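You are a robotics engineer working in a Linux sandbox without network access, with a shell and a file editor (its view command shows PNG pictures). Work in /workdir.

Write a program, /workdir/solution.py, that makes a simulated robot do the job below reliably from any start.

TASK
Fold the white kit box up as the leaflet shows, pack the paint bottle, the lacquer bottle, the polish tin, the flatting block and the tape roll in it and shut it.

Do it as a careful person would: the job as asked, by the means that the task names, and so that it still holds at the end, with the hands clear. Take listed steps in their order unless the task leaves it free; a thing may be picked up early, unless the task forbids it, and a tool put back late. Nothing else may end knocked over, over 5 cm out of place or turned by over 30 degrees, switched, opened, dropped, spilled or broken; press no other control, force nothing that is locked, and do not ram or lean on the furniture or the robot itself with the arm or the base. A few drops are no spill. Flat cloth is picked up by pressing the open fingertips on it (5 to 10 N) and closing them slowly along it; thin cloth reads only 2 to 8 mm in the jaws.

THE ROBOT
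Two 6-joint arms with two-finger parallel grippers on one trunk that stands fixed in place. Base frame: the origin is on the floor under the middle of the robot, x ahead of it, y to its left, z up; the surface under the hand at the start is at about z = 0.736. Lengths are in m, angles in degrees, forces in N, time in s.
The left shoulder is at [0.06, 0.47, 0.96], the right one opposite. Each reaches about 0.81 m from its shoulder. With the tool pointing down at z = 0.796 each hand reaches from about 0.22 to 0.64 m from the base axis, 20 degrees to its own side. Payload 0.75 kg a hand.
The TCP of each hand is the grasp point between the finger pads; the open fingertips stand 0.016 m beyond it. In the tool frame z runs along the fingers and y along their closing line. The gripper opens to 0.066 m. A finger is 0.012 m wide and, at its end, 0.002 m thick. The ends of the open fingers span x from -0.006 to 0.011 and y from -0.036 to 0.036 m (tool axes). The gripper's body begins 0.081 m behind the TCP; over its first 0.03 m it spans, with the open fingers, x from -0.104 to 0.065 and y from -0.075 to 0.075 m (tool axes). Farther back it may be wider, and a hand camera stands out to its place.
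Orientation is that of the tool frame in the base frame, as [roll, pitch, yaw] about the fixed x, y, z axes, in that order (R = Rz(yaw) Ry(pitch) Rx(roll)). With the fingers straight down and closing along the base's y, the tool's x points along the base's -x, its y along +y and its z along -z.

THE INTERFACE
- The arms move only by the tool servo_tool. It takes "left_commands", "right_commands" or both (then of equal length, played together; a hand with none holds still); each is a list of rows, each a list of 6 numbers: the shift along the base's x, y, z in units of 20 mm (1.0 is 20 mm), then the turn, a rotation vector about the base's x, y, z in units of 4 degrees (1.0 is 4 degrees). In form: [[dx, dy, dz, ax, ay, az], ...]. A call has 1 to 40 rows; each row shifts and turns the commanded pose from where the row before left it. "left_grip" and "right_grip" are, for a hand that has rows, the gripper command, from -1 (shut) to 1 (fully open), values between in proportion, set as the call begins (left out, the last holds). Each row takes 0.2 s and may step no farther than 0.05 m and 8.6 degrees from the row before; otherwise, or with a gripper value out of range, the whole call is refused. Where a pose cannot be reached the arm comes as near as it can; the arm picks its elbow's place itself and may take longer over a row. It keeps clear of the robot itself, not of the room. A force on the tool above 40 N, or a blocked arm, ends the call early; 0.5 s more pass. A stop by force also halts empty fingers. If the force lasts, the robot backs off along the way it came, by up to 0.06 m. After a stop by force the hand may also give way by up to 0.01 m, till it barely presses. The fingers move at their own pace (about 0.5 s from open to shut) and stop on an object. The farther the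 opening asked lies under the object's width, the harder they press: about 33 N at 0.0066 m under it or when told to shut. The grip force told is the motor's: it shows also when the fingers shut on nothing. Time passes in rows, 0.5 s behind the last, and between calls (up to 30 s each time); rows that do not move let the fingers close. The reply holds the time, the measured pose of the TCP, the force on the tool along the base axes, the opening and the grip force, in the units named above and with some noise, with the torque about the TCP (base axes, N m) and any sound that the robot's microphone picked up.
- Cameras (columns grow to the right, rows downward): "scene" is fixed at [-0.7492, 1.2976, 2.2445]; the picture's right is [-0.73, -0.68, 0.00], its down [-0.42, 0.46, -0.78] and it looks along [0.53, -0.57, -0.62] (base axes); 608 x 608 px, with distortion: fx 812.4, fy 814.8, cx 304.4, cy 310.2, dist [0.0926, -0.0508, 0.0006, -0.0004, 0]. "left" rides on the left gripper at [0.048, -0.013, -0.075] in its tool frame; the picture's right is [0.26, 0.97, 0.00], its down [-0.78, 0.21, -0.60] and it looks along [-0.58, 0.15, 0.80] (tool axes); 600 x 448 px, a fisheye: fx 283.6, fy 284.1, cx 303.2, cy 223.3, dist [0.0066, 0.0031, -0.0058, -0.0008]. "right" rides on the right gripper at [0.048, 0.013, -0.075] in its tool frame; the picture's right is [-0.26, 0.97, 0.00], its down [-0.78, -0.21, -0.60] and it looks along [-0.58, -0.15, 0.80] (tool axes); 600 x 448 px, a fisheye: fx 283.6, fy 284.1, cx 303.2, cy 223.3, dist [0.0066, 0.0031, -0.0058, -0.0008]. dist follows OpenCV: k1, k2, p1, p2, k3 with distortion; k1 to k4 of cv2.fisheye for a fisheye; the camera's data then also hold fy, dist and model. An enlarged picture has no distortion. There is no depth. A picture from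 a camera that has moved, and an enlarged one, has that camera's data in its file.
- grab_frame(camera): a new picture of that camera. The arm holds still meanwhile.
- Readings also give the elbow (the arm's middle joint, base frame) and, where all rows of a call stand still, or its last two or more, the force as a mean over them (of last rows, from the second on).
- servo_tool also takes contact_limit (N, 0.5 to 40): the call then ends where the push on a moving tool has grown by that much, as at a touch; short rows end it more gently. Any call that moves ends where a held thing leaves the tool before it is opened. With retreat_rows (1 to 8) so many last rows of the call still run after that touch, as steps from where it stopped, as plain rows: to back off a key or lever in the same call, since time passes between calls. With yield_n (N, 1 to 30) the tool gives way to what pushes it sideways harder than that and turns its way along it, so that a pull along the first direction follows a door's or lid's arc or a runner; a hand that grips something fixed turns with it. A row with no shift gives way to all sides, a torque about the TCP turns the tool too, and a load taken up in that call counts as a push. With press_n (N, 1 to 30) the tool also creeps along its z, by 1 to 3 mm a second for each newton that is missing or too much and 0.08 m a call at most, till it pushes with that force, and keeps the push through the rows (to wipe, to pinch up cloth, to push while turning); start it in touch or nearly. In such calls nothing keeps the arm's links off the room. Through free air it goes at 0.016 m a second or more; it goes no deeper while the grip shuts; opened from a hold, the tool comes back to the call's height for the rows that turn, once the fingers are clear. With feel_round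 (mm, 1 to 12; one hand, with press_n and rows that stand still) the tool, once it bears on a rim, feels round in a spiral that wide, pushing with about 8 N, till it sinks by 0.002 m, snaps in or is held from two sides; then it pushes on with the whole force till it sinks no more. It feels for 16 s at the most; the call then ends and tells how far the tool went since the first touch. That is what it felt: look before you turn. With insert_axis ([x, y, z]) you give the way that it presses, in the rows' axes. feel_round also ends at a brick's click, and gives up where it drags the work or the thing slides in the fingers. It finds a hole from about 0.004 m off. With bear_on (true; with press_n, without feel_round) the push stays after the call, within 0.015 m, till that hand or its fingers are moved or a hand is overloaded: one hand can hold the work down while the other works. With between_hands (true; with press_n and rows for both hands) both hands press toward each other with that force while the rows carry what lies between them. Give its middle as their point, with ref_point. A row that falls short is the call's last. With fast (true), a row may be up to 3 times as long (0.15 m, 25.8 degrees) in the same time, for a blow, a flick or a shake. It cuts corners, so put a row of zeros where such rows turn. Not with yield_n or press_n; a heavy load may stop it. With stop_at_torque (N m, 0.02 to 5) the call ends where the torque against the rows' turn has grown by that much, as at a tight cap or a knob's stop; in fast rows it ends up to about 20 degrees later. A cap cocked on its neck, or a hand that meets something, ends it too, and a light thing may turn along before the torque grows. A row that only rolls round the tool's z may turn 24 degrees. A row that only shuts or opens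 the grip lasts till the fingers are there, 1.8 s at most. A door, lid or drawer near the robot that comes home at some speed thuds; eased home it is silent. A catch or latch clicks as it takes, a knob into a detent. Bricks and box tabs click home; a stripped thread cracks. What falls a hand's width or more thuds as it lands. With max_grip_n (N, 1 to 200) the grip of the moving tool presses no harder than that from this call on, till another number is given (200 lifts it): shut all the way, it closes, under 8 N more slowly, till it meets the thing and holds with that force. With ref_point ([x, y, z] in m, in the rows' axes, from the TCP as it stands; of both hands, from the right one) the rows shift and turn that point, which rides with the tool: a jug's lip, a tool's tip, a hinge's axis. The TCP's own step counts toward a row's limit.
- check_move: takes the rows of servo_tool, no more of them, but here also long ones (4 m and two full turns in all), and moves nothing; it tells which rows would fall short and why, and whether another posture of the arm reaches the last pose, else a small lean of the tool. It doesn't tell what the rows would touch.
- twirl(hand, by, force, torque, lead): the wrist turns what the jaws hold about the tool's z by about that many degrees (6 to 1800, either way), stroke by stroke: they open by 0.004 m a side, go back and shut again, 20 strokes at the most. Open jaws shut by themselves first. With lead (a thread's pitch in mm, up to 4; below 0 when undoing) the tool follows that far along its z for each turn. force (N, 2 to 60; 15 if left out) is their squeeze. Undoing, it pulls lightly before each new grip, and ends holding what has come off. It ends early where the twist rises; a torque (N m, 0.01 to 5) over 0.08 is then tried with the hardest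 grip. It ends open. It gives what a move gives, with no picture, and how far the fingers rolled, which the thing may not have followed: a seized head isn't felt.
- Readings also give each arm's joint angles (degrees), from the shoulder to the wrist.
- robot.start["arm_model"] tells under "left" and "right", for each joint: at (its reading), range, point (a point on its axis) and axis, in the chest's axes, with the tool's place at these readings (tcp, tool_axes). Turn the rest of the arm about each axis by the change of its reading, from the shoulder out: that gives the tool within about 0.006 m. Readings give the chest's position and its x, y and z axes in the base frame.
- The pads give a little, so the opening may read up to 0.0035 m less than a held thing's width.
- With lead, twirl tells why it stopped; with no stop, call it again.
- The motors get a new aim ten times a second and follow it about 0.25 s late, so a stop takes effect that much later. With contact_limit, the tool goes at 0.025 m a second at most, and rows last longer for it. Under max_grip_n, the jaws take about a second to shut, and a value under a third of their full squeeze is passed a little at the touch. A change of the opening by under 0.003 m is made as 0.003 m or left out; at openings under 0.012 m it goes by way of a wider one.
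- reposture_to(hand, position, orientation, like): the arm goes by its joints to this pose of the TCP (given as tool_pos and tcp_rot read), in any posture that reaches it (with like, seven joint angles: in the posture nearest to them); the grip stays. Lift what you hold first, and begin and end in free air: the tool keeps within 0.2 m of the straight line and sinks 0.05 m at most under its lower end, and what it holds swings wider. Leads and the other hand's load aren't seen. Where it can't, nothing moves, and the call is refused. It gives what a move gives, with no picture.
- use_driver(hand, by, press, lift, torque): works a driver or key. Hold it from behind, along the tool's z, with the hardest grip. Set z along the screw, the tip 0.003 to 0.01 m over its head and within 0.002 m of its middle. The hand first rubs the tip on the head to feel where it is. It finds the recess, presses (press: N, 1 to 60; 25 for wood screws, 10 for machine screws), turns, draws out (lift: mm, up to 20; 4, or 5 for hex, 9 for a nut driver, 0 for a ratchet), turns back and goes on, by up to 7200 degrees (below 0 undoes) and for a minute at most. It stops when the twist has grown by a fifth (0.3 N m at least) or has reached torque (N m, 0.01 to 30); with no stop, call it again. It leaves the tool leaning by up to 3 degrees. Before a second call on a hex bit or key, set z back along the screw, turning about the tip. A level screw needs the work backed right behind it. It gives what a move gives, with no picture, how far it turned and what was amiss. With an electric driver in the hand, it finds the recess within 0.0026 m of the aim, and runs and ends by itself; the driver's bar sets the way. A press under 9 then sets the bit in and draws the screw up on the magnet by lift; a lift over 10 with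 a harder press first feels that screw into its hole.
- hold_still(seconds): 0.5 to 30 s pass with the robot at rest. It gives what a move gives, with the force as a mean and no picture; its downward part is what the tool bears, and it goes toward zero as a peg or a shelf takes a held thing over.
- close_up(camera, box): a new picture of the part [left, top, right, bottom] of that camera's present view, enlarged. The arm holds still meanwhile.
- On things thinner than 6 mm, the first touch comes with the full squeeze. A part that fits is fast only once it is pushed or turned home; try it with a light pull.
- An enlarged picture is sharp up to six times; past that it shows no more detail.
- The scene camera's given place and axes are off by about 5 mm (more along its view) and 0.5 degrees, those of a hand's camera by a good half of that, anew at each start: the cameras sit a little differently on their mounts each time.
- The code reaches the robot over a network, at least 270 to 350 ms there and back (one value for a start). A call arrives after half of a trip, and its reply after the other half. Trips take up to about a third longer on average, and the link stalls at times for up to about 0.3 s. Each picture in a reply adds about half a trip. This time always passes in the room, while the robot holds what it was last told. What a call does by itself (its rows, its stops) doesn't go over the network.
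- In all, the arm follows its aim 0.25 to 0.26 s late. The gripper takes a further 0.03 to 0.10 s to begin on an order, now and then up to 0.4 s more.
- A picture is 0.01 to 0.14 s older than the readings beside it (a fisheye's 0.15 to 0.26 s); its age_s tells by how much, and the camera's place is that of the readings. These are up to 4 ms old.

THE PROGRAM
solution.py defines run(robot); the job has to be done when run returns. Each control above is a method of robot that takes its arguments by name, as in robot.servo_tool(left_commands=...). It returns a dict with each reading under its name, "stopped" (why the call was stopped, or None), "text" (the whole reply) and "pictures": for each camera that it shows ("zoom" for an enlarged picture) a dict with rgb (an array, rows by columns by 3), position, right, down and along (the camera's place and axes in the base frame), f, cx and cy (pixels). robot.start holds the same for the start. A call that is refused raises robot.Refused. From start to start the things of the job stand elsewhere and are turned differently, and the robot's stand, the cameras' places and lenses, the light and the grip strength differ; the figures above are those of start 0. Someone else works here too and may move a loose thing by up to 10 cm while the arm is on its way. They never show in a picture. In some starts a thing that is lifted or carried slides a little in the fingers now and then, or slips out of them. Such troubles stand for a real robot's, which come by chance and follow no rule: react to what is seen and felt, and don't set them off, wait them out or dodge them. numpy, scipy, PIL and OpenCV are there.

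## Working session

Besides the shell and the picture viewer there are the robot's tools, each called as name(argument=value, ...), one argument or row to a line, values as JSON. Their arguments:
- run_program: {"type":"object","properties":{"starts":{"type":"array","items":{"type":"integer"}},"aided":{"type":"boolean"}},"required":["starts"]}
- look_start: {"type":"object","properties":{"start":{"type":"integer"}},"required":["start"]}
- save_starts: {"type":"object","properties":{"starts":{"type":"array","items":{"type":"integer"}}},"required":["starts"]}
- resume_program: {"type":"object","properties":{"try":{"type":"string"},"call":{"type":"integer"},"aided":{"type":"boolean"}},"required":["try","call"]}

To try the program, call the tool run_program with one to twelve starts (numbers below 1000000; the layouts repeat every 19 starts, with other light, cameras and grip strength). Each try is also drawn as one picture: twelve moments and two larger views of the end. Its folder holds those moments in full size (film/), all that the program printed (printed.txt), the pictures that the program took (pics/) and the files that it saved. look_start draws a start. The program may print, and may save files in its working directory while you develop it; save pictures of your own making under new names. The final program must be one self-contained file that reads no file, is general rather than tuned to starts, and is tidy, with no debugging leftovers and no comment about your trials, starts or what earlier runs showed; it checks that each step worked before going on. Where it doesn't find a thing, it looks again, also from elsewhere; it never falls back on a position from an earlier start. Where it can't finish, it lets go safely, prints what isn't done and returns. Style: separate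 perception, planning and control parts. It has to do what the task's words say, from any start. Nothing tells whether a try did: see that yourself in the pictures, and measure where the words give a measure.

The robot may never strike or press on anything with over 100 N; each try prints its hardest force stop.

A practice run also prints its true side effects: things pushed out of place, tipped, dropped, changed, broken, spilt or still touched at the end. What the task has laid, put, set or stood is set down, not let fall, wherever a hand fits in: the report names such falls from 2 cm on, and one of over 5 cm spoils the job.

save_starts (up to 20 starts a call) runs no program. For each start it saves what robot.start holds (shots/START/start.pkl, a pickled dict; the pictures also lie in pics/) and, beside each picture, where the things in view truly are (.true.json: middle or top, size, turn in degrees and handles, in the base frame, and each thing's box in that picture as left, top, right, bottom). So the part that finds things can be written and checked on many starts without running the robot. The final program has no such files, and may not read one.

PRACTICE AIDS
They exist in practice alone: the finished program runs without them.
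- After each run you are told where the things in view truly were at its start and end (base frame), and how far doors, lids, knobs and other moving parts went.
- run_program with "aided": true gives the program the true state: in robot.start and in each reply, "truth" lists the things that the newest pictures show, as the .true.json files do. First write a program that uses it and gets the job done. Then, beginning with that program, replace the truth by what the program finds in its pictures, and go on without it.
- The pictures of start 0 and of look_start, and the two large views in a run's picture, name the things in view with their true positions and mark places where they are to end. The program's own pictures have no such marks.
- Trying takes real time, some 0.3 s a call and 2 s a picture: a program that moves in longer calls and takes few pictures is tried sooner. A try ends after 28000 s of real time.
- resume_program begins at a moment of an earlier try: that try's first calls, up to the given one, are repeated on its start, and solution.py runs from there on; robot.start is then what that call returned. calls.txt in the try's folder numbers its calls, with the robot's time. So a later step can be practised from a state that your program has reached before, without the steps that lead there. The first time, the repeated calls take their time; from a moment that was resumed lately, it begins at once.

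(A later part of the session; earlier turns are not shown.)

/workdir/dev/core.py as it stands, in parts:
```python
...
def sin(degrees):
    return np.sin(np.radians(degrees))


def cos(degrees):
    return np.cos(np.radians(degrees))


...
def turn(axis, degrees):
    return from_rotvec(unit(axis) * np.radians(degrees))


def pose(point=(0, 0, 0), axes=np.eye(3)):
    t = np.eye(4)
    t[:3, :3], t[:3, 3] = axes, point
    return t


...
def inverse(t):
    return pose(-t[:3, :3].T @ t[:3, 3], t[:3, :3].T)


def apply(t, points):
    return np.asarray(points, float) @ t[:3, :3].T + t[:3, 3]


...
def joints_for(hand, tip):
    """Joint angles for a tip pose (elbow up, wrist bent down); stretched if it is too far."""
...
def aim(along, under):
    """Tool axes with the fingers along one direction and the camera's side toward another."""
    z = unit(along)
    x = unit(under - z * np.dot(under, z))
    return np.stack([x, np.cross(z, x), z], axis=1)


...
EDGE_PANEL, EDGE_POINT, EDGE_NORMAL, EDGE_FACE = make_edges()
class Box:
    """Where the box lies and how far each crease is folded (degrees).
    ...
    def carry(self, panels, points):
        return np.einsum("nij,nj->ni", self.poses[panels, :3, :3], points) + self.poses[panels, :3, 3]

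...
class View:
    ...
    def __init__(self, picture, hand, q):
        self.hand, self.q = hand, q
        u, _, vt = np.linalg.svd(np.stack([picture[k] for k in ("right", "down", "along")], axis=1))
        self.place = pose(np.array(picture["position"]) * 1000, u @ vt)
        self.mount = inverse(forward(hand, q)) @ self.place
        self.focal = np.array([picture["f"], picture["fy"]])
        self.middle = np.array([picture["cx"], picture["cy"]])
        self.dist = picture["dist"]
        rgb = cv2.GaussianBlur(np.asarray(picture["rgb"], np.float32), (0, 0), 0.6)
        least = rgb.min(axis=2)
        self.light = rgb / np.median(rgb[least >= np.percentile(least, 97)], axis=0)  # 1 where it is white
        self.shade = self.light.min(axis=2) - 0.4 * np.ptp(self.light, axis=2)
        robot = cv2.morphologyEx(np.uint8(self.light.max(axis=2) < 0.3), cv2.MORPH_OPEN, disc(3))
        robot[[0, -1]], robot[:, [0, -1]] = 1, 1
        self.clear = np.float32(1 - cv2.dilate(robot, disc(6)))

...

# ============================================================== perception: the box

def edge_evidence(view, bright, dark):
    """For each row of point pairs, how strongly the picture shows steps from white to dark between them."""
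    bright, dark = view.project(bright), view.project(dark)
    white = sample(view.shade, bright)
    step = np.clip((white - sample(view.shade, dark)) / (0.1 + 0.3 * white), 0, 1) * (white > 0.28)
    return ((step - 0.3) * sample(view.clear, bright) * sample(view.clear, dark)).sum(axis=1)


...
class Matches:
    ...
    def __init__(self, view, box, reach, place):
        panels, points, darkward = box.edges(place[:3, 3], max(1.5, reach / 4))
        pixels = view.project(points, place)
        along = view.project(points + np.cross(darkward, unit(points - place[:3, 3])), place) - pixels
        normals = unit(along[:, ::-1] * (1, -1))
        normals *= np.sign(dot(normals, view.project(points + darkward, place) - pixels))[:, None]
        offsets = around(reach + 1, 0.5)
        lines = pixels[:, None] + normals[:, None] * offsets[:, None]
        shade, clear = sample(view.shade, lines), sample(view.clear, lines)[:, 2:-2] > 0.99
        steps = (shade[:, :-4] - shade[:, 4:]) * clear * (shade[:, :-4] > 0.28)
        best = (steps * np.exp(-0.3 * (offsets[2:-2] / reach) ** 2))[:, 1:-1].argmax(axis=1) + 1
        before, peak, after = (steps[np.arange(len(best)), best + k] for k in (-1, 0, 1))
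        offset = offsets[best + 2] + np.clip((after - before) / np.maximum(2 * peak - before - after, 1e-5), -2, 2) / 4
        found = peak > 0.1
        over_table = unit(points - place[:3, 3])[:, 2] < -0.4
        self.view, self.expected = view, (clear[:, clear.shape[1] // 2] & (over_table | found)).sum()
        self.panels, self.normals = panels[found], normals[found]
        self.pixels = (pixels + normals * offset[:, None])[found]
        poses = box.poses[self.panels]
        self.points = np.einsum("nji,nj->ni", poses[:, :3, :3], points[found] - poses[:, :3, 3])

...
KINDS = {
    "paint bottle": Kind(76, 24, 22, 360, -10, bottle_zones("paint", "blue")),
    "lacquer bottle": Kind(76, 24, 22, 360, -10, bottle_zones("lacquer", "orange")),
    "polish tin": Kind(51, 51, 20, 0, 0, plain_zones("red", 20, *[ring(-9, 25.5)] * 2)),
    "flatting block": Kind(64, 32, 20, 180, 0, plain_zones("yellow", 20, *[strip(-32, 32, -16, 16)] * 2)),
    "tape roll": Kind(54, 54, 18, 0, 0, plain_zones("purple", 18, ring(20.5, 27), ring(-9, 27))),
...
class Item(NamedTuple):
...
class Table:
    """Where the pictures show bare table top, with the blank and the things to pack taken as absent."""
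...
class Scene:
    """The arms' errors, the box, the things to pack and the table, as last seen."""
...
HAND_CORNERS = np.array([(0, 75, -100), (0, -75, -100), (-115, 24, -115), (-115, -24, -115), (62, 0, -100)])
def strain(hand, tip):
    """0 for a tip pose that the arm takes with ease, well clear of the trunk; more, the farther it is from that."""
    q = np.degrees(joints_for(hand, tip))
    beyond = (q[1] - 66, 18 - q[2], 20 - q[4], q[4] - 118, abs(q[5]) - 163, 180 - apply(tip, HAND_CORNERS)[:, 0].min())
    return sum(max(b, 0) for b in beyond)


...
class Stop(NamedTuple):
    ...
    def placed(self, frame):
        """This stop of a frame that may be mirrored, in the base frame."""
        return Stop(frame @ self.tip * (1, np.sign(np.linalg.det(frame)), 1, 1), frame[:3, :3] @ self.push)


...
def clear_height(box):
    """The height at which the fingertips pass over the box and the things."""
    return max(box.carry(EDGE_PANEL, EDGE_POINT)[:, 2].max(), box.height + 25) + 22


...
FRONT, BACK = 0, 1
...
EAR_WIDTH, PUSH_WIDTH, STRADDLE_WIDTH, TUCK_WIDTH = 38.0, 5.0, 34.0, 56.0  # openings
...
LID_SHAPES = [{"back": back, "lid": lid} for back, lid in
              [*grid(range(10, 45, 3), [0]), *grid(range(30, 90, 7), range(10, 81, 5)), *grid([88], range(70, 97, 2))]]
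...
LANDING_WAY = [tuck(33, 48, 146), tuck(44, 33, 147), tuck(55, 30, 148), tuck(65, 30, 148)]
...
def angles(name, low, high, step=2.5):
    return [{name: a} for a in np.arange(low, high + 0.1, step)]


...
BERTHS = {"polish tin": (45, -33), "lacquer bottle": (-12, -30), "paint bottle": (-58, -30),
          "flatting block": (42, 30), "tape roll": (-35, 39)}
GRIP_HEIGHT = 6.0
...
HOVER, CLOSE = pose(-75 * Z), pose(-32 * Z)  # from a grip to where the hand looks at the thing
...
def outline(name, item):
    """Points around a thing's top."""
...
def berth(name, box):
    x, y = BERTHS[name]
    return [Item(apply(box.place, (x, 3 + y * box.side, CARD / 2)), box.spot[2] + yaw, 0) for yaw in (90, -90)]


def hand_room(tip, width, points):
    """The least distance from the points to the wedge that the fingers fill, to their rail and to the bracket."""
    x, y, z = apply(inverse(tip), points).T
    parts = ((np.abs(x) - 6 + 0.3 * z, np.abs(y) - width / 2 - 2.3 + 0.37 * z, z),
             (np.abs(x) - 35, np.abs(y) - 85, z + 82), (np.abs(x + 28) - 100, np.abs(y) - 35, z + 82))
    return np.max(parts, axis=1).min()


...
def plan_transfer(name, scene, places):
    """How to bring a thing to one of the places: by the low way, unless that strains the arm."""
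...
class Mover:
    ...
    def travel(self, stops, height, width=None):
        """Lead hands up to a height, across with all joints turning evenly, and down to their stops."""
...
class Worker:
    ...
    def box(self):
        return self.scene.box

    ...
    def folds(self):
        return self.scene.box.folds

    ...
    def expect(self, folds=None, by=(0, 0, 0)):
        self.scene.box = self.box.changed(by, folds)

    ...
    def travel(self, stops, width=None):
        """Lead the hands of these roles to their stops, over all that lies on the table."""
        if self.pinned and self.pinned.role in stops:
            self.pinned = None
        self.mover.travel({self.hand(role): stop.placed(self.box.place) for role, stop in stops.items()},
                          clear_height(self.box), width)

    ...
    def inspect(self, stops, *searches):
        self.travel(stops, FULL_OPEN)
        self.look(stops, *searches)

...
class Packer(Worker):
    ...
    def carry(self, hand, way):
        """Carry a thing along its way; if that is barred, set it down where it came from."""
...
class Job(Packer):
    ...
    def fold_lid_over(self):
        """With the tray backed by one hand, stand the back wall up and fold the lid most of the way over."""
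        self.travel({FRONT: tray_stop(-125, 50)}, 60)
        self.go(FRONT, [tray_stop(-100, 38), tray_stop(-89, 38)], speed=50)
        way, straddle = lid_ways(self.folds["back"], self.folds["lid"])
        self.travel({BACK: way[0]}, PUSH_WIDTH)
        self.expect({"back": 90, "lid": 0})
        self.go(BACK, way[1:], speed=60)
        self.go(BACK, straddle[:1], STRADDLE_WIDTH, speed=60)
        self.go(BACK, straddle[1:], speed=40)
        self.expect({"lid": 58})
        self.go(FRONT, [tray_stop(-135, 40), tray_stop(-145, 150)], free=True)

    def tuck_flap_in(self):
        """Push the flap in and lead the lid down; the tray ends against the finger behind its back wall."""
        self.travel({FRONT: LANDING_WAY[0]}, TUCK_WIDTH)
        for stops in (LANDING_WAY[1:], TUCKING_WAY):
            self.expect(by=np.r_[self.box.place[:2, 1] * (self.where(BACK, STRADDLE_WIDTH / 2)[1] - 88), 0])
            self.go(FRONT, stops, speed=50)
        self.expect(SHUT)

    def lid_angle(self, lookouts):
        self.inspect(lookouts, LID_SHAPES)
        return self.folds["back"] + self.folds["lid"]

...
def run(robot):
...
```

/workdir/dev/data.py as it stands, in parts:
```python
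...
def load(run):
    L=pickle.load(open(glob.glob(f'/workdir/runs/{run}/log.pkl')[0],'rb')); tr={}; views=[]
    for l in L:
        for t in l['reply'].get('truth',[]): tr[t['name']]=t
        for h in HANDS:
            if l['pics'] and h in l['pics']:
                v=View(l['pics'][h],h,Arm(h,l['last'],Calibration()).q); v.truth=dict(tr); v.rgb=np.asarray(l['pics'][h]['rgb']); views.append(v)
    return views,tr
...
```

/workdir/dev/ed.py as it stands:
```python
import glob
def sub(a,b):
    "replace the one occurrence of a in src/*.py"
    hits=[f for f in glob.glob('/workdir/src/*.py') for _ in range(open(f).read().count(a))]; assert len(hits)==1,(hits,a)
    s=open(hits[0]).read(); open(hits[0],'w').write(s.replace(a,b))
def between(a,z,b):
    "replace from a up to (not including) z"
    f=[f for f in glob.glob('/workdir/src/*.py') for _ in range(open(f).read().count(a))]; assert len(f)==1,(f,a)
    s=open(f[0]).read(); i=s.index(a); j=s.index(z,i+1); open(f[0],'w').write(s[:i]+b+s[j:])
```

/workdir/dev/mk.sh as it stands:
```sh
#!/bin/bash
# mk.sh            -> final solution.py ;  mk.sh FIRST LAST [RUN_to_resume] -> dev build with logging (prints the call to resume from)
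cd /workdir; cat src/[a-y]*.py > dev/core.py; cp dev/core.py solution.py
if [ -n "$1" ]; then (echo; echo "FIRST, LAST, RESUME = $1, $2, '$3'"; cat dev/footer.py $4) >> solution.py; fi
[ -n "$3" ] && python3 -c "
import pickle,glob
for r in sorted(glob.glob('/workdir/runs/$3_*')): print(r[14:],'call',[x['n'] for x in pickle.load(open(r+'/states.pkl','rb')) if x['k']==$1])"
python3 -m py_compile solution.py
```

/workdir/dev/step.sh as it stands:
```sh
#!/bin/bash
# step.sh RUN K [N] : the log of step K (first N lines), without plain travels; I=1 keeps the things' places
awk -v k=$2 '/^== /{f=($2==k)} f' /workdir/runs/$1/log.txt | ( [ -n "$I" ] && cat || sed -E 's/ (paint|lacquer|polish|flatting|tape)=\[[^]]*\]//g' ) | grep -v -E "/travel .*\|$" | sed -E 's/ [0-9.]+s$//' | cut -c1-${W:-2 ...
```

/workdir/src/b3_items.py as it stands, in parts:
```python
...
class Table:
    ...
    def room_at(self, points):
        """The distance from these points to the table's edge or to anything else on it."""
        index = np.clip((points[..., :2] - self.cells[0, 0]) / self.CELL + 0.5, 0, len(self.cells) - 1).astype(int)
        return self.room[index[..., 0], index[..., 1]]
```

```bash
cd /workdir && PYTHONPATH=dev python3 - <<'EOF'
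from ed import sub, between
sub("self.shade = self.light.min(axis=2) - 0.4 * np.ptp(self.light, axis=2)","self.shade = self.light.min(axis=2) - 0.4 * np.ptp(self.light, axis=2)  # low where dark or coloured")
sub("(white > 0.28)","(white > DIMMEST_CARD)")
sub("(shade[:, :-4] > 0.28)","(shade[:, :-4] > DIMMEST_CARD)")
sub('''# ============================================================== perception: the box

''','''# ============================================================== perception: the box

DIMMEST_CARD = 0.28


''')
sub('''        self.expect({"lid": 58})
''','')
sub('''        self.travel({FRONT: LANDING_WAY[0]}, TUCK_WIDTH)
''','''        self.expect({"back": 90, "lid": 47})
        self.travel({FRONT: LANDING_WAY[0]}, TUCK_WIDTH)
''')
sub('''        self.inspect(lookouts, LID_SHAPES)
''','''        self.inspect(lookouts, LID_SHAPES if self.folds["back"] > 45 else angles("back", 0, 45))
''')
EOF
dev/mk.sh 0 99 >/dev/null; cat > /tmp/t.py <<'EOF'
import sys; sys.path.insert(0,'/workdir/dev')
from core import *
for x in (398,420,445):
    b=Box((x,-46,0),735,1,{"back":90,"lid":47,"flap":55}); t=LANDING_WAY[0].placed(b.place).tip; t=pose(Z*(clear_height(b)-t[2,3]))@t
    print(x,t[2,3]-735,[ (round(strain('right',s)), np.degrees(joints_for('right',s))[[1,2,4]].round().astype(int).tolist()) for s in [t]+[s.placed(b.place).tip for s in LANDING_WAY]])
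EOF
python3 /tmp/t.py; cat src/c2_pack.py; I=1 dev/step.sh 087_start46 17 | cut -c1-200 | head -8
```

```text
398 185.16276324261594 [(0, [43, 48, 94]), (0, [43, 49, 93]), (0, [42, 55, 92]), (0, [34, 73, 75]), (0, [29, 87, 58])]
420 185.16276324261594 [(0, [48, 39, 98]), (0, [48, 41, 97]), (0, [46, 48, 95]), (0, [37, 68, 77]), (0, [32, 82, 60])]
445 185.16276324261594 [(0, [57, 22, 106]), (0, [56, 26, 104]), (0, [52, 37, 99]), (0, [41, 60, 80]), (0, [35, 76, 63])]
# ============================================================== planning: room on the table, and packing

# Where each thing goes: across the tray, and from its middle toward the robot's left.
BERTHS = {"polish tin": (45, -33), "lacquer bottle": (-12, -30), "paint bottle": (-58, -30),
          "flatting block": (42, 30), "tape roll": (-35, 39)}
GRIP_HEIGHT = 6.0
ITEM_GRIP = 15.0  # N
HOVER, CLOSE = pose(-75 * Z), pose(-32 * Z)  # from a grip to where the hand looks at the thing
TRAY_LOOKOUT = at((0, -105, 170), aim((0.1, 0.3, -1), -Y))
STEEP_LOOKOUT = at((0, -45, 150), aim((0.1, 0, -1), -Y))


def work_spot(table, box, x, y, near_leaf):
    """A spot for the box near this one: well on the table, with room for a finger beyond its far edge, and
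    such that the finger which pries the near leaf doesn't catch on the table's edge instead."""
    def cost(spot):
        place = box.changed(spot - box.spot).place
        middles = apply(place, [-110 * Y, 0 * Y, 200 * Y])
        ledge = table.beyond_edge(apply(place, LEAVES[near_leaf].hinge + LEAVES[near_leaf].out))
        return (max(70 - table.room_at(middles).min(), 35 - table.room_at(middles + 147 * X).min(), 0)
                + max(17 - abs(ledge - 5), 0) + 0.1 * abs(spot[0] - x))
    return min(grid(np.arange(x - 4, 444, 2), [box.side * y], [0]), key=cost)


def swept_ground(blank, spot):
    """Points that the blank passes on its way to the spot, and that the fingers need around it there."""
    area = grid(np.arange(-180, 181, 12), np.arange(-240, 361, 12), [0])
    card = np.vstack([area[panel_at(area) >= 0], EDGE_POINT[::4]])
    fingers = area[(np.abs(area[:, 1]) < 150) | (np.abs(area[:, 0] - 20) < 50)]
    boxes = [blank.changed((spot - blank.spot) * share) for share in np.linspace(0, 1, 12)]
    return KDTree(np.vstack([apply(b.place, card) for b in boxes] + [apply(boxes[-1].place, fingers)])[:, :2])


def outline(name, item):
    """Points around a thing's top."""
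    kind, around_it = KINDS[name], np.arange(0, 360, 10)
    points = np.c_[cos(around_it), sin(around_it)]
    if kind.period:
        points /= np.abs(points).max(axis=1, keepdims=True)
    points = np.c_[points * (kind.length / 2, kind.width / 2), np.full(len(points), kind.height)]
    return apply(pose(item.point, turn(Z, item.yaw)), points)


def is_packed(name, item, box):
    """Whether it lies in the tray, clear of where the wings and the flap go."""
    x, y, _ = apply(inverse(box.place), outline(name, item)).T
    return np.abs(x).max() < 81 and y.min() > -71 and y.max() < 82


def nearer_hand(point):
    return HANDS[int(point[1] < 0)]


def spare_places(name, scene, needed):
    """Free places near a thing, in easy reach and off the ground that is needed."""
    item = scene.items[name]
    cells = scene.table.cells[::2, ::2].reshape(-1, 2)
    reach = np.linalg.norm(cells - SHOULDER[nearer_hand(item.point)][:2], axis=1)
    cells = cells[(reach < 540) & (cells[:, 0] > 300) & (scene.table.room_at(cells) > 45)]
    lack = np.maximum(70 - needed.query(cells)[0], 0) + np.maximum(75 - scene.table.room_at(cells), 0) / 2
    for other in scene.items.keys() - {name}:
        lack += np.maximum(95 - np.linalg.norm(cells - scene.items[other].point[:2], axis=1), 0)
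    best = cells[np.argmin(lack * 30 + np.linalg.norm(cells - item.point[:2], axis=1))]
    return [Item(scene.ground_under(best), item.yaw + by, 0) for by in range(-180, 180, 45)]


def berth(name, box):
    x, y = BERTHS[name]
    return [Item(apply(box.place, (x, 3 + y * box.side, CARD / 2)), box.spot[2] + yaw, 0) for yaw in (90, -90)]


def hand_room(tip, width, points):
    """The least distance from the points to the wedge that the fingers fill, to their rail and to the bracket."""
    x, y, z = apply(inverse(tip), points).T
    parts = ((np.abs(x) - 6 + 0.3 * z, np.abs(y) - width / 2 - 2.3 + 0.37 * z, z),
             (np.abs(x) - 35, np.abs(y) - 85, z + 82), (np.abs(x + 28) - 100, np.abs(y) - 35, z + 82))
    return np.max(parts, axis=1).min()


class Transfer(NamedTuple):
    cost: float
    hand: str
    width: float  # the opening with which the hand comes down
    way: list  # tip poses from the grip to the release
    place: Item


def carry_points(start, end, box, obstacles, detour):
    """A way for a thing's underside, just over all else; the detour keeps it low by going round a raised lid."""
    x, y, _ = apply(inverse(box.place), start)
    corners = [start, end]
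    if detour and box.folds["back"] > 8 and y > 150:
        corners[1:1] = apply(box.place, [(165, 360, 0), (165, 140, 0)] if x < 150 and y > 300 else [(165, 140, 0)])
    points = np.vstack([np.linspace(a, b, int(np.linalg.norm(b - a) / 25) + 2)[:-1] for a, b in zip(corners, corners[1:])] + [end])
    near = np.linalg.norm(points[:, None, :2] - obstacles[:, :2], axis=-1) < 66
    points[:, 2] = np.maximum(np.where(near, obstacles[:, 2], 0).max(axis=1), box.height + 8) + 14
    return points


def plan_transfer(name, scene, places):
    """How to bring a thing to one of the places: by the low way, unless that strains the arm."""
    low = plan_along(name, scene, places, True)
    if low is None or low.cost < 40:
        return low
    high = plan_along(name, scene, places, False)
    return high if high.cost < low.cost - 60 else low


def plan_along(name, scene, places, detour):
    """The most upright grip with which a thing can be picked up, carried and set down."""
    item, kind, box = scene.items[name], KINDS[name], scene.box
    hand = nearer_hand(item.point)
    obstacles = np.vstack([box.carry(EDGE_PANEL, EDGE_POINT)] + [outline(n, i) for n, i in scene.items.items() if n != name])
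    points = carry_points(item.point, places[0].point, box, obstacles, detour)
    widths = [min(kind.width + spare, FULL_OPEN) for spare in (24, 16, 10)]

    def hardship(tip, width):
        corners = apply(tip, HAND_CORNERS)
        over_clutter = (scene.table.room_at(corners[corners[:, 0] > 560]) == 0).any()
        return (strain(hand, tip) + strain(hand, tip @ HOVER) + 8 * over_clutter
                + 2 * max(2 - hand_room(tip, width, obstacles), 0))

    options = []
    for heading, lean in grid(np.arange(0, 360, 180 if kind.period else 20), around(45, 5 if kind.period else 7.5)):
        grip = pose((kind.hold, 0, GRIP_HEIGHT + 5 * abs(sin(lean))), turn(Z, heading) @ turn(Y, lean) @ aim(-Z, X))
        pick = pose(item.point, turn(Z, item.yaw)) @ grip
        width = next((w for w in widths if hand_room(pick, w, obstacles) > 2), widths[-1])
        at_pick = hardship(pick, width)
        for place in places if at_pick < 40 else []:
            hard = at_pick + hardship(pose(place.point, turn(Z, place.yaw)) @ grip, kind.width + 8)
            short = wrap(place.yaw - item.yaw)
            options += [(hard * 20 + abs(lean) + abs(by) / 12 - width, by, width, grip, place)
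                        for by in (short, short - np.copysign(360, short))]
    best = None
    for cost, by, width, grip, place in sorted(options, key=lambda option: option[0]):
        if best and cost > best.cost:
            break
        shares = np.linspace(0, 1, (len(points) - 1) * (int(abs(by) / 25 / (len(points) - 1)) + 1) + 1)
        track = np.stack([np.interp(shares, np.linspace(0, 1, len(points)), column) for column in points.T], axis=1)
        way = [pose(point, turn(Z, item.yaw + by * share)) @ grip
               for point, share in zip([item.point, *track, place.point], [0, *shares, 1])]
        cost += 20 * (way_strain(hand, way) + max(-min(hand_room(tip, kind.width, obstacles) for tip in way[1:-1:2]), 0))
        if best is None or cost < best.cost:
            best = Transfer(cost, hand, width, way, place)
    return best
== 17 pack the paint bottle call 398 t=858
LOOK [402] ok fit [80] [408.6 38.3 -0.2] d[1.6 0.3 -0.2]
PRINT pack the paint bottle: the paint bottle is out of reach
LOOK [405] ok fit [78] [408.5 38.9 -0.2] d[1.5 0.9 -0.2]
PRINT pack the paint bottle: the paint bottle is out of reach
LOOK [408] ok fit [81] [408.5 38.5 -0.2] d[1.5 0.5 -0.2]
PRINT pack the paint bottle: the paint bottle is out of reach
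LOOK [411] ok fit [81] [408.6 38.8 -0.3] d[1.6 0.8 -0.3]
```

```bash
cd /workdir && grep "paint" runs/087_start46/log.txt | grep -o "^[0-9]* [a-z_/]*\|paint=[^]]*]\|ITEM paint.*" | head -12; cat > dev/st.py <<'EOF'
import sys,pickle; sys.path.insert(0,'/workdir/dev')
from core import *
def scene_at(run,k):
    st=[x for x in pickle.load(open(f'/workdir/runs/{run}/states.pkl','rb')) if x['k']==k][-1]
    sc=Scene(); sc.box=Box(*st['box']); sc.items={n:Item(*i) for n,i in st['items'].items()}; sc.table=Table.__new__(Table); sc.table.__dict__=st['table']; return sc
EOF
cat > /tmp/t.py <<'EOF'
import sys; sys.path.insert(0,'/workdir/dev')
from st import *
np.set_printoptions(precision=0,suppress=True,linewidth=200)
sc=scene_at('087_start46',17); name='paint bottle'; item=sc.items[name]; kind=KINDS[name]; box=sc.box
print(item,apply(inverse(box.place),item.point),box.folds['back'])
obstacles = np.vstack([box.carry(EDGE_PANEL, EDGE_POINT)] + [outline(n, i) for n, i in sc.items.items() if n != name])
for heading in (0,180):
  for lean in range(-45,46,15):
    grip = pose((kind.hold, 0, GRIP_HEIGHT + 5 * abs(sin(lean))), turn(Z, heading) @ turn(Y, lean) @ aim(-Z, X))
    pick = pose(item.point, turn(Z, item.yaw)) @ grip
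    print(heading,lean,np.degrees(joints_for('right',pick)),round(strain('right',pick)),round(strain('right',pick@HOVER)),round(hand_room(pick,kind.width+10,obstacles)), round(apply(pick,HAND_CORNERS)[:,0].min()))
EOF
python3 /tmp/t.py; sed -n '/^JOINT_LOW/,/^def sag/p' src/a_base.py; grep -n "KINDS = " -A8 src/b3_items.py | cut -c1-140; python3 - <<'EOF'
import json
for s in range(19):
    d={}
    for c in ['scene','left','right']:
        for t in json.load(open(f'/workdir/shots/{s}/pics/000_{c}.true.json'))['things']: d.setdefault(t['name'],t)
    print(s,*['%s(%d,%d,%d)'%(n[:2],d[n]['centre'][0]*1e3,d[n]['centre'][1]*1e3,d[n]['yaw']) for n in ('white kit box','paint bottle','lacquer bottle','polish tin','flatting block','tape roll') if n in d])
EOF
```

```text
3 survey/travel
paint=[252 -272 755 13 0]
ITEM paint bottle 1 ok [254.8 -270.9 744.7] 12 0.88 d [2.8 1.1] -1
Item(point=array([ 255., -271.,  745.]), yaw=np.float64(12.0), score=np.float32(0.88416374)) [-153.  310.   -2.] 19.74325981115522
0 -45 [  78.   26.  157. -116.   46.    4.] 99 151 71 81
0 -30 [  66.   15.  154. -108.   25.  -20.] 94 130 46 86
0 -15 [ 55.  12. 148. -48.  14. -90.] 84 97 26 102
0 0 [  47.   15.  139.   -0.   26. -145.] 52 52 6 128
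0 15 [  41.   21.  129.   10.   44. -159.] 19 0 -15 161
0 30 [  37.   29.  118.   14.   61. -165.] 2 0 -35 199
0 45 [  34.   39.  107.   16.   78. -167.] 4 2 -50 240
180 -45 [ 34.  40. 106.  16.  78.  13.] 0 0 -50 271
180 -30 [ 37.  30. 117.  14.  62.  15.] 0 0 -35 241
180 -15 [ 41.  22. 127.  10.  45.  21.] 0 0 -34 212
180 0 [ 46.  15. 138.   0.  27.  34.] 0 0 -26 184
180 15 [ 54.  12. 147. -46.  14.  86.] 25 38 2 161
180 30 [  65.   15.  154. -107.   25.  157.] 36 73 35 144
180 45 [  77.   24.  157. -116.   46. -178.] 62 99 71 133
JOINT_LOW = np.radians([-175, -104, 2, -175, -105, -175])
JOINT_HIGH = np.radians([175, 70, 178, 175, 126, 175])
UPPER_ARM = np.array([59.55, 0.0, 300.0])
FOREARM, WRIST_TO_TCP = 300.0, 199.74
FULL_OPEN = 66.0
ROUGH_TABLE_HEIGHT = 738.0
TIP = pose((3.0, 0.0, 16.0))  # the point between the fingertips, in the tool frame


def chain(hand, q):
    """The tip's pose, and a point on and the direction of each joint's axis."""
    r1 = from_rotvec(Z * q[0])
    elbow = SHOULDER[hand] + r1 @ from_rotvec(Y * q[1]) @ UPPER_ARM
    r3 = r1 @ from_rotvec(Y * (q[1] + q[2] - np.pi / 2))
    wrist = elbow + r3[:, 0] * FOREARM
    r4 = r3 @ from_rotvec(X * q[3])
    r5 = r4 @ from_rotvec(Y * q[4])
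    r = r5 @ from_rotvec(X * q[5]) @ turn(Y, 90)
    points = np.array([SHOULDER[hand], SHOULDER[hand], elbow, wrist, wrist, wrist])
    axes = np.array([Z, r1[:, 1], r1[:, 1], r3[:, 0], r4[:, 1], r5[:, 0]])
    return pose(wrist + r[:, 2] * WRIST_TO_TCP, r) @ TIP, points, axes


def forward(hand, q):
    return chain(hand, q)[0]


def wrist_of(tip):
    return apply(tip, -TIP[:3, 3] - Z * WRIST_TO_TCP)


def joints_for(hand, tip):
    """Joint angles for a tip pose (elbow up, wrist bent down); stretched if it is too far."""
    w = wrist_of(tip) - SHOULDER[hand]
    heading, reach, span = np.arctan2(w[1], w[0]), np.hypot(w[0], w[1]), np.linalg.norm(w)
    upper = np.linalg.norm(UPPER_ARM)
    rise = np.arctan2(w[2], reach) + np.arccos(min(1.0, (upper**2 + span**2 - FOREARM**2) / (2 * upper * span)))
    shoulder = np.pi / 2 - rise - np.arctan2(UPPER_ARM[0], UPPER_ARM[2])
    pitch = np.arctan2(upper * np.sin(rise) - w[2], reach - upper * np.cos(rise))
    m = (from_rotvec(Z * heading) @ from_rotvec(Y * pitch)).T @ tip[:3, :3] @ turn(Y, -90)
    return np.array([heading, shoulder, pitch - shoulder + np.pi / 2, np.arctan2(m[1, 0], -m[2, 0]),
                     np.arccos(np.clip(m[0, 0], -1, 1)), np.arctan2(m[0, 1], m[0, 2])])


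def gravity_torque(hand, q):
    """The torque of the arm's own weight about each joint, in N m."""
    tip, points, axes = chain(hand, q)
    _, shoulder, elbow, wrist = points[:4]
    links = ((0.93, shoulder + 0.7 * (elbow - shoulder), 2), (0.9, elbow + 0.65 * (wrist - elbow), 3),
             (0.7, wrist + tip[:3, :3] @ (-20, 0, 100), 6))
    return sum(np.cross(axes, middle - points)[:, 2] * -0.00981 * mass * (np.arange(6) < joints)
               for mass, middle, joints in links)


def sag(hand, q):
56:KINDS = {
57-    "paint bottle": Kind(76, 24, 22, 360, -10, bottle_zones("paint", "blue")),
58-    "lacquer bottle": Kind(76, 24, 22, 360, -10, bottle_zones("lacquer", "orange")),
59-    "polish tin": Kind(51, 51, 20, 0, 0, plain_zones("red", 20, *[ring(-9, 25.5)] * 2)),
60-    "flatting block": Kind(64, 32, 20, 180, 0, plain_zones("yellow", 20, *[strip(-32, 32, -16, 16)] * 2)),
61-    "tape roll": Kind(54, 54, 18, 0, 0, plain_zones("purple", 18, ring(20.5, 27), ring(-9, 27))),
62-}
63-
64-
0 wh(404,-24,-7) pa(253,-343,104) la(412,-330,-64) po(555,-292,45) fl(302,375,-122) ta(514,416,-108)
1 wh(430,-96,14) pa(547,-428,160) la(480,-359,2) po(674,-299,50) fl(308,335,126) ta(427,452,109)
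2 wh(386,-33,-21) pa(328,-468,158) la(255,-353,73) po(405,-339,-3) fl(379,376,-61) ta(379,499,-119)
3 wh(446,100,-4) pa(381,-228,158) la(485,-271,11) po(605,-165,-48) fl(305,550,-27) ta(417,528,-5)
4 wh(369,-116,11) pa(317,-388,-111) la(304,-492,40) po(509,-397,-84) fl(405,342,-79) ta(384,449,-152)
5 wh(435,-190,-11) pa(242,-477,154) la(476,-443,23) po(425,-591,-169) fl(481,206,172) ta(366,233,41)
6 wh(390,-50,0) pa(350,-336,-85) la(384,-455,-91) po(490,-340,131) fl(283,336,-37) ta(444,369,100)
7 wh(400,53,-173) pa(380,-348,126) la(334,-531,-17) po(258,-351,-64) fl(512,312,119) ta(389,318,57)
8 wh(488,-14,179) pa(297,-326,13) la(553,-424,93) po(366,-420,127) fl(403,297,-30) ta(574,300,-81)
9 wh(471,-101,-6) pa(330,-361,138) la(589,-413,154) po(418,-401,-78) fl(590,388,178) ta(466,332,148)
10 wh(356,-70,-3) pa(386,-389,-23) la(548,-428,76) po(374,-473,-59) fl(376,355,-115) ta(537,278,-12)
11 wh(401,-42,-19) pa(304,-329,-17) la(379,-398,-180) po(533,-254,166) fl(344,332,-81) ta(641,282,14)
12 wh(418,-44,-10) pa(290,-341,27) la(363,-437,12) po(503,-291,-26) fl(389,406,123) ta(569,441,59)
13 wh(424,-50,-22) pa(351,-291,68) la(287,-436,-127) po(369,-424,167) fl(471,481,176) ta(548,385,-167)
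14 wh(463,-107,3) pa(318,-362,102) la(516,-416,152) po(422,-408,-71) fl(538,394,-17) ta(324,201,-45)
15 wh(523,-22,9) pa(422,-350,-122) la(568,-415,169) po(625,-280,-45) fl(531,389,123) ta(643,414,48)
16 wh(398,-78,4) pa(287,-369,46) la(503,-492,74) po(462,-375,-38) fl(439,389,148) ta(611,254,39)
17 wh(484,-65,-13) pa(361,-506,-32) la(320,-287,47) po(479,-453,72) fl(462,358,-39) ta(638,331,-56)
18 wh(337,79,21) pa(252,-160,-90) la(306,-273,-58) po(484,-347,-75) fl(416,634,91) ta(323,558,-64)
```

```bash
cd /workdir && cat > dev/moved.py <<'EOF'
"""when did 'someone' move things"""
import pickle,glob,numpy as np,sys
np.set_printoptions(precision=0,suppress=True,linewidth=200)
N=('paint bottle','lacquer bottle','polish tin','flatting block','tape roll')
n=0
for r in sorted(sum((glob.glob(f'/workdir/runs/{a}*') for a in sys.argv[1:]),[])):
    log=pickle.load(open(r+'/log.pkl','rb')); last={}; held={}; n+=1; hands=None
    for i,l in enumerate(log):
        rp=l['reply']
        if 'left_tool_pos' in rp:
            hands=[(np.array(rp[h+'_tool_pos'])*1e3,rp[h+'_grip_force'],rp[h+'_width']) for h in('left','right')]
            for k in last:
                if any(np.linalg.norm(p-last[k])<40 and f>3 and w>.01 for p,f,w in hands): held[k]=True
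        for t in rp.get('truth',[]):
            if t['name'] in N:
                p=np.array(t['centre'])*1e3; k=t['name']
                if k in last and np.linalg.norm(p-last[k])>12:
                    if not held.get(k): print(r[-11:],int(r.split('start')[1])%19,'call',i,k,last[k][:2],'->',p[:2],'by',(p-last[k])[:2])
                    held[k]=any(np.linalg.norm(q-p)<40 and f>3 for q,f,w in hands)
                last[k]=p
print(n)
EOF
python3 dev/moved.py 067 072 079 087
```

```text
072_start21 2 call 344 polish tin [ 405. -339.] -> [ 330. -295.] by [-75.  44.]
072_start22 3 call 530 paint bottle [356. -60.] -> [369. -71.] by [ 13. -11.]
072_start22 3 call 530 flatting block [461.  -8.] -> [476. -25.] by [ 15. -17.]
072_start22 3 call 530 tape roll [382.  -1.] -> [397. -13.] by [ 15. -12.]
072_start22 3 call 531 paint bottle [369. -71.] -> [361. -87.] by [ -8. -16.]
072_start22 3 call 531 lacquer bottle [416. -73.] -> [409. -89.] by [ -7. -16.]
072_start22 3 call 531 polish tin [473. -83.] -> [ 463. -107.] by [-10. -24.]
072_start22 3 call 531 flatting block [476. -25.] -> [469. -49.] by [ -7. -24.]
072_start22 3 call 531 tape roll [397. -13.] -> [388. -29.] by [ -9. -16.]
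072_start22 3 call 532 paint bottle [361. -87.] -> [ 370. -113.] by [  9. -26.]
072_start22 3 call 532 lacquer bottle [409. -89.] -> [ 417. -111.] by [  8. -22.]
072_start22 3 call 532 polish tin [ 463. -107.] -> [ 474. -125.] by [ 11. -18.]
072_start22 3 call 532 flatting block [469. -49.] -> [475. -67.] by [  6. -18.]
072_start22 3 call 532 tape roll [388. -29.] -> [393. -53.] by [  5. -24.]
072_start22 3 call 556 paint bottle [ 369. -119.] -> [ 383. -128.] by [14. -9.]
072_start22 3 call 556 lacquer bottle [ 417. -118.] -> [ 431. -127.] by [14. -9.]
072_start22 3 call 556 polish tin [ 473. -132.] -> [ 487. -147.] by [ 14. -15.]
072_start22 3 call 556 flatting block [474. -74.] -> [490. -88.] by [ 16. -14.]
072_start22 3 call 556 tape roll [392. -60.] -> [408. -69.] by [16. -9.]
072_start24 5 call 459 paint bottle [342. -86.] -> [ 353. -100.] by [ 11. -14.]
072_start24 5 call 459 lacquer bottle [390. -87.] -> [401. -97.] by [ 11. -10.]
072_start24 5 call 459 polish tin [445. -91.] -> [456. -96.] by [11. -5.]
072_start24 5 call 459 tape roll [369. -30.] -> [375. -42.] by [  6. -12.]
072_start24 5 call 510 paint bottle [361. -95.] -> [ 375. -104.] by [14. -9.]
072_start24 5 call 510 lacquer bottle [409. -93.] -> [ 423. -104.] by [ 14. -11.]
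072_start24 5 call 510 polish tin [465. -95.] -> [ 479. -114.] by [ 14. -19.]
072_start24 5 call 510 flatting block [464. -38.] -> [482. -57.] by [ 18. -19.]
072_start24 5 call 510 tape roll [385. -37.] -> [401. -48.] by [ 16. -11.]
072_start24 5 call 512 paint bottle [ 375. -104.] -> [ 390. -154.] by [ 15. -50.]
072_start24 5 call 512 lacquer bottle [ 423. -104.] -> [ 438. -146.] by [ 15. -42.]
072_start24 5 call 512 polish tin [ 478. -116.] -> [ 493. -150.] by [ 15. -34.]
072_start24 5 call 512 flatting block [482. -59.] -> [491. -92.] by [  9. -33.]
072_start24 5 call 512 tape roll [401. -48.] -> [408. -93.] by [  7. -45.]
072_start31 12 call 52 polish tin [ 503. -291.] -> [ 442. -307.] by [-61. -16.]
079_start45 7 call 179 flatting block [512. 312.] -> [598. 291.] by [ 86. -21.]
079_start47 9 call 334 polish tin [ 418. -401.] -> [ 452. -486.] by [ 34. -85.]
079_start48 10 call 377 lacquer bottle [ 548. -428.] -> [ 586. -385.] by [38. 43.]
087_start33 14 call 66 lacquer bottle [ 519. -316.] -> [ 478. -359.] by [-41. -43.]
087_start37 18 call 52 paint bottle [ 352. -311.] -> [ 334. -369.] by [-18. -58.]
42
```

```bash
cd /workdir && python3 - <<'EOF'
import pickle,glob,json,numpy as np
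np.set_printoptions(precision=0,suppress=True,linewidth=200)
N=('white kit box','paint bottle','lacquer bottle','polish tin','flatting block','tape roll')
for r in sorted(sum((glob.glob(f'/workdir/runs/{a}*') for a in ('067','072','079','087')),[])):
    S=int(r.split('start')[1]); d={}
    for c in ['scene','left','right']:
        for t in json.load(open(f'/workdir/shots/{S%19}/pics/000_{c}.true.json'))['things']: d.setdefault(t['name'],t)
    log=pickle.load(open(r+'/log.pkl','rb')); f={}
    for l in log[:40]:
        for t in l['reply'].get('truth',[]): f.setdefault(t['name'],t)
    D=[(np.array(f[n]['centre'])-d[n]['centre'])[:2]*1e3 for n in N if n in f]
    if D and np.abs(D).max()>5: print(S,S%19,*D)
EOF
```

```text
33 14 [  3. 100.] [  3. 100.] [  3. 100.] [  3. 100.] [  4. 100.] [  3. 100.]
37 18 [ 100. -150.] [ 100. -151.] [ 100. -150.] [  99. -151.] [  99. -151.] [  99. -150.]
46 8 [-45.  54.] [-45.  54.] [-45.  54.] [-45.  54.] [-45.  54.] [-46.  55.]
33 14 [  3. 100.] [  3. 100.] [  3. 100.] [  3. 100.] [  4. 100.] [  3. 100.]
34 15 [-50.   8.] [-49.   8.] [-49.   9.] [-50.   9.] [-49.   9.] [-50.   9.]
37 18 [ 100. -150.] [ 100. -151.] [ 100. -150.] [  99. -151.] [  99. -151.] [  99. -150.]
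46 8 [-45.  54.] [-45.  54.] [-45.  54.] [-45.  54.] [-45.  54.] [-46.  55.]
```

```bash
cd /workdir; sed -n '/^class Table/,$p' src/b3_items.py; cat > dev/awk.py <<'EOF'
import sys,glob,time; sys.path.insert(0,'/workdir/dev')
from st import *
from multiprocessing import Pool
def cases(run,count=6):
    rng=np.random.default_rng(int(run.split('start')[1]))
    for k,name in enumerate(BERTHS):
        try: sc=scene_at(run,15+k)
        except Exception: continue
        it=sc.items[name]; n=0
        others=np.vstack([sc.box.carry(EDGE_PANEL,EDGE_POINT)]+[outline(o,i) for o,i in sc.items.items() if o!=name]); tree=KDTree(others[:,:2])
        for _ in range(100):
            a=rng.uniform(0,360); r=rng.uniform(55,100) if n else 0; new=it._replace(point=it.point+r*np.array([cos(a),sin(a),0]))
            o=outline(name,new); p=apply(inverse(sc.box.place),new.point)
            if n and (sc.table.room_at(o).min()<8 or tree.query(o[:,:2])[0].min()<10 or (abs(p[0])<100 and -90<p[1]<310)): continue
            sc.items[name]=new; yield name,sc,n
            n+=1
            if n>count: break
def do(run):
    out=[]
    for name,sc,n in cases(run):
        t=time.process_time(); pl=plan_transfer(name,sc,berth(name,sc.box)); it=sc.items[name]
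        out.append((run,name,n,it.point,apply(inverse(sc.box.place),it.point),it.yaw,pl.cost if pl else 9999,time.process_time()-t))
    return out
if __name__=='__main__':
    runs=[r.split('/')[-1] for a in sys.argv[1:] for r in sorted(glob.glob(f'/workdir/runs/{a}*'))]
    R=sum(Pool(2).map(do,runs,1),[]); pickle.dump(R,open('/tmp/awk.pkl','wb'))
    np.set_printoptions(precision=0,suppress=True)
    for r in sorted(R,key=lambda r:-r[6]):
        if r[6]>100: print(r[0][-2:],r[1][:5],r[2],r[3][:2],r[4][:2],round(r[5]),round(r[6]))
    print(len(R),np.percentile([r[6] for r in R],[50,75,90,95]),'max time',max(r[7] for r in R))
EOF
time python3 dev/awk.py 079 087 | tail -70
```

```text
class Table:
    """Where the pictures show bare table top, with the blank and the things to pack taken as absent."""

    CELL = 5.0

    def __init__(self, views, blank, items):
        self.cells = cell_grid(np.array([450.0, 0.0]), 850, self.CELL)
        bare = np.zeros(self.cells.shape[:2], bool)
        for view in views:
            near = np.linalg.norm(self.cells - view.eye[:2], axis=-1) < 2.2 * (view.eye[2] - blank.height)
            bare |= near & (top_view(view, colour_maps(view)["table"] * view.clear, self.cells, blank.height) > 0.9)
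        x, y = self.cells[bare.argmax(axis=0), np.arange(len(bare))].T
        lines = grid(np.arange(100, 500), around(0.3, 0.01))
        self.near_edge = lines[np.minimum(np.abs(x - lines[:, :1] - lines[:, 1:] * y), 6).sum(axis=1).argmin()]
        loose = panel_at((self.cells - blank.spot[:2]) @ blank.place[:2, :2]) >= 0
        for item in items:
            loose |= np.linalg.norm(self.cells - item.point[:2], axis=-1) < 42
        bare = cv2.morphologyEx(np.uint8(bare) | cv2.dilate(np.uint8(loose), disc(1)), cv2.MORPH_CLOSE, disc(4))
        self.room = cv2.distanceTransform(bare, cv2.DIST_L2, 5) * self.CELL

    def beyond_edge(self, point):
        """How far a point lies beyond the table's edge on the robot's side."""
        return point[0] - self.near_edge @ (1, point[1]) + self.CELL / 2

    def room_at(self, points):
        """The distance from these points to the table's edge or to anything else on it."""
        index = np.clip((points[..., :2] - self.cells[0, 0]) / self.CELL + 0.5, 0, len(self.cells) - 1).astype(int)
        return self.room[index[..., 0], index[..., 1]]


46 paint 0 [ 255. -271.] [-153.  310.] 12 9999
49 tape  3 [726. 243.] [319. 280.] 0 916
46 paint 4 [ 251. -208.] [-156.  247.] 12 734
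44 flatt 2 [276. 269.] [-129.  308.] 142 630
46 paint 6 [ 256. -190.] [-152.  229.] 12 566
44 flatt 0 [287. 335.] [-119.  374.] 142 560
43 tape  5 [422. 299.] [ 17. 338.] 0 498
43 tape  2 [399. 303.] [ -5. 342.] 0 475
43 tape  3 [417. 304.] [ 13. 343.] 0 468
46 paint 5 [ 330. -292.] [-77. 331.] 12 467
35 flatt 2 [467. 324.] [ 77. 363.] 148 435
48 tape  5 [458. 300.] [ 63. 343.] 0 311
43 tape  4 [391. 309.] [-13. 348.] 0 276
41 flatt 1 [223. 594.] [-184.  632.] 153 235
39 flatt 0 [304. 336.] [-210.  335.] 126 225
35 tape  1 [680. 271.] [291. 306.] 0 169
44 tape  3 [496. 299.] [ 91. 340.] 0 162
47 tape  1 [462. 306.] [ 74. 347.] 0 157
39 flatt 6 [270. 414.] [-260.  403.] 126 142
39 flatt 0 [304. 336.] [-106.  375.] 126 132
40 flatt 4 [317. 343.] [-86. 385.] 120 130
39 flatt 1 [278. 419.] [-254.  410.] 126 121
39 flatt 4 [275. 430.] [-260.  421.] 126 107
35 flatt 6 [468. 336.] [ 79. 375.] 148 105
36 tape  6 [690. 293.] [289. 340.] 0 102
644 [-43. -34.  16.  75.] max time 1.1333595669999994
real	0m45.311s
user	1m28.992s
sys	0m0.114s
```

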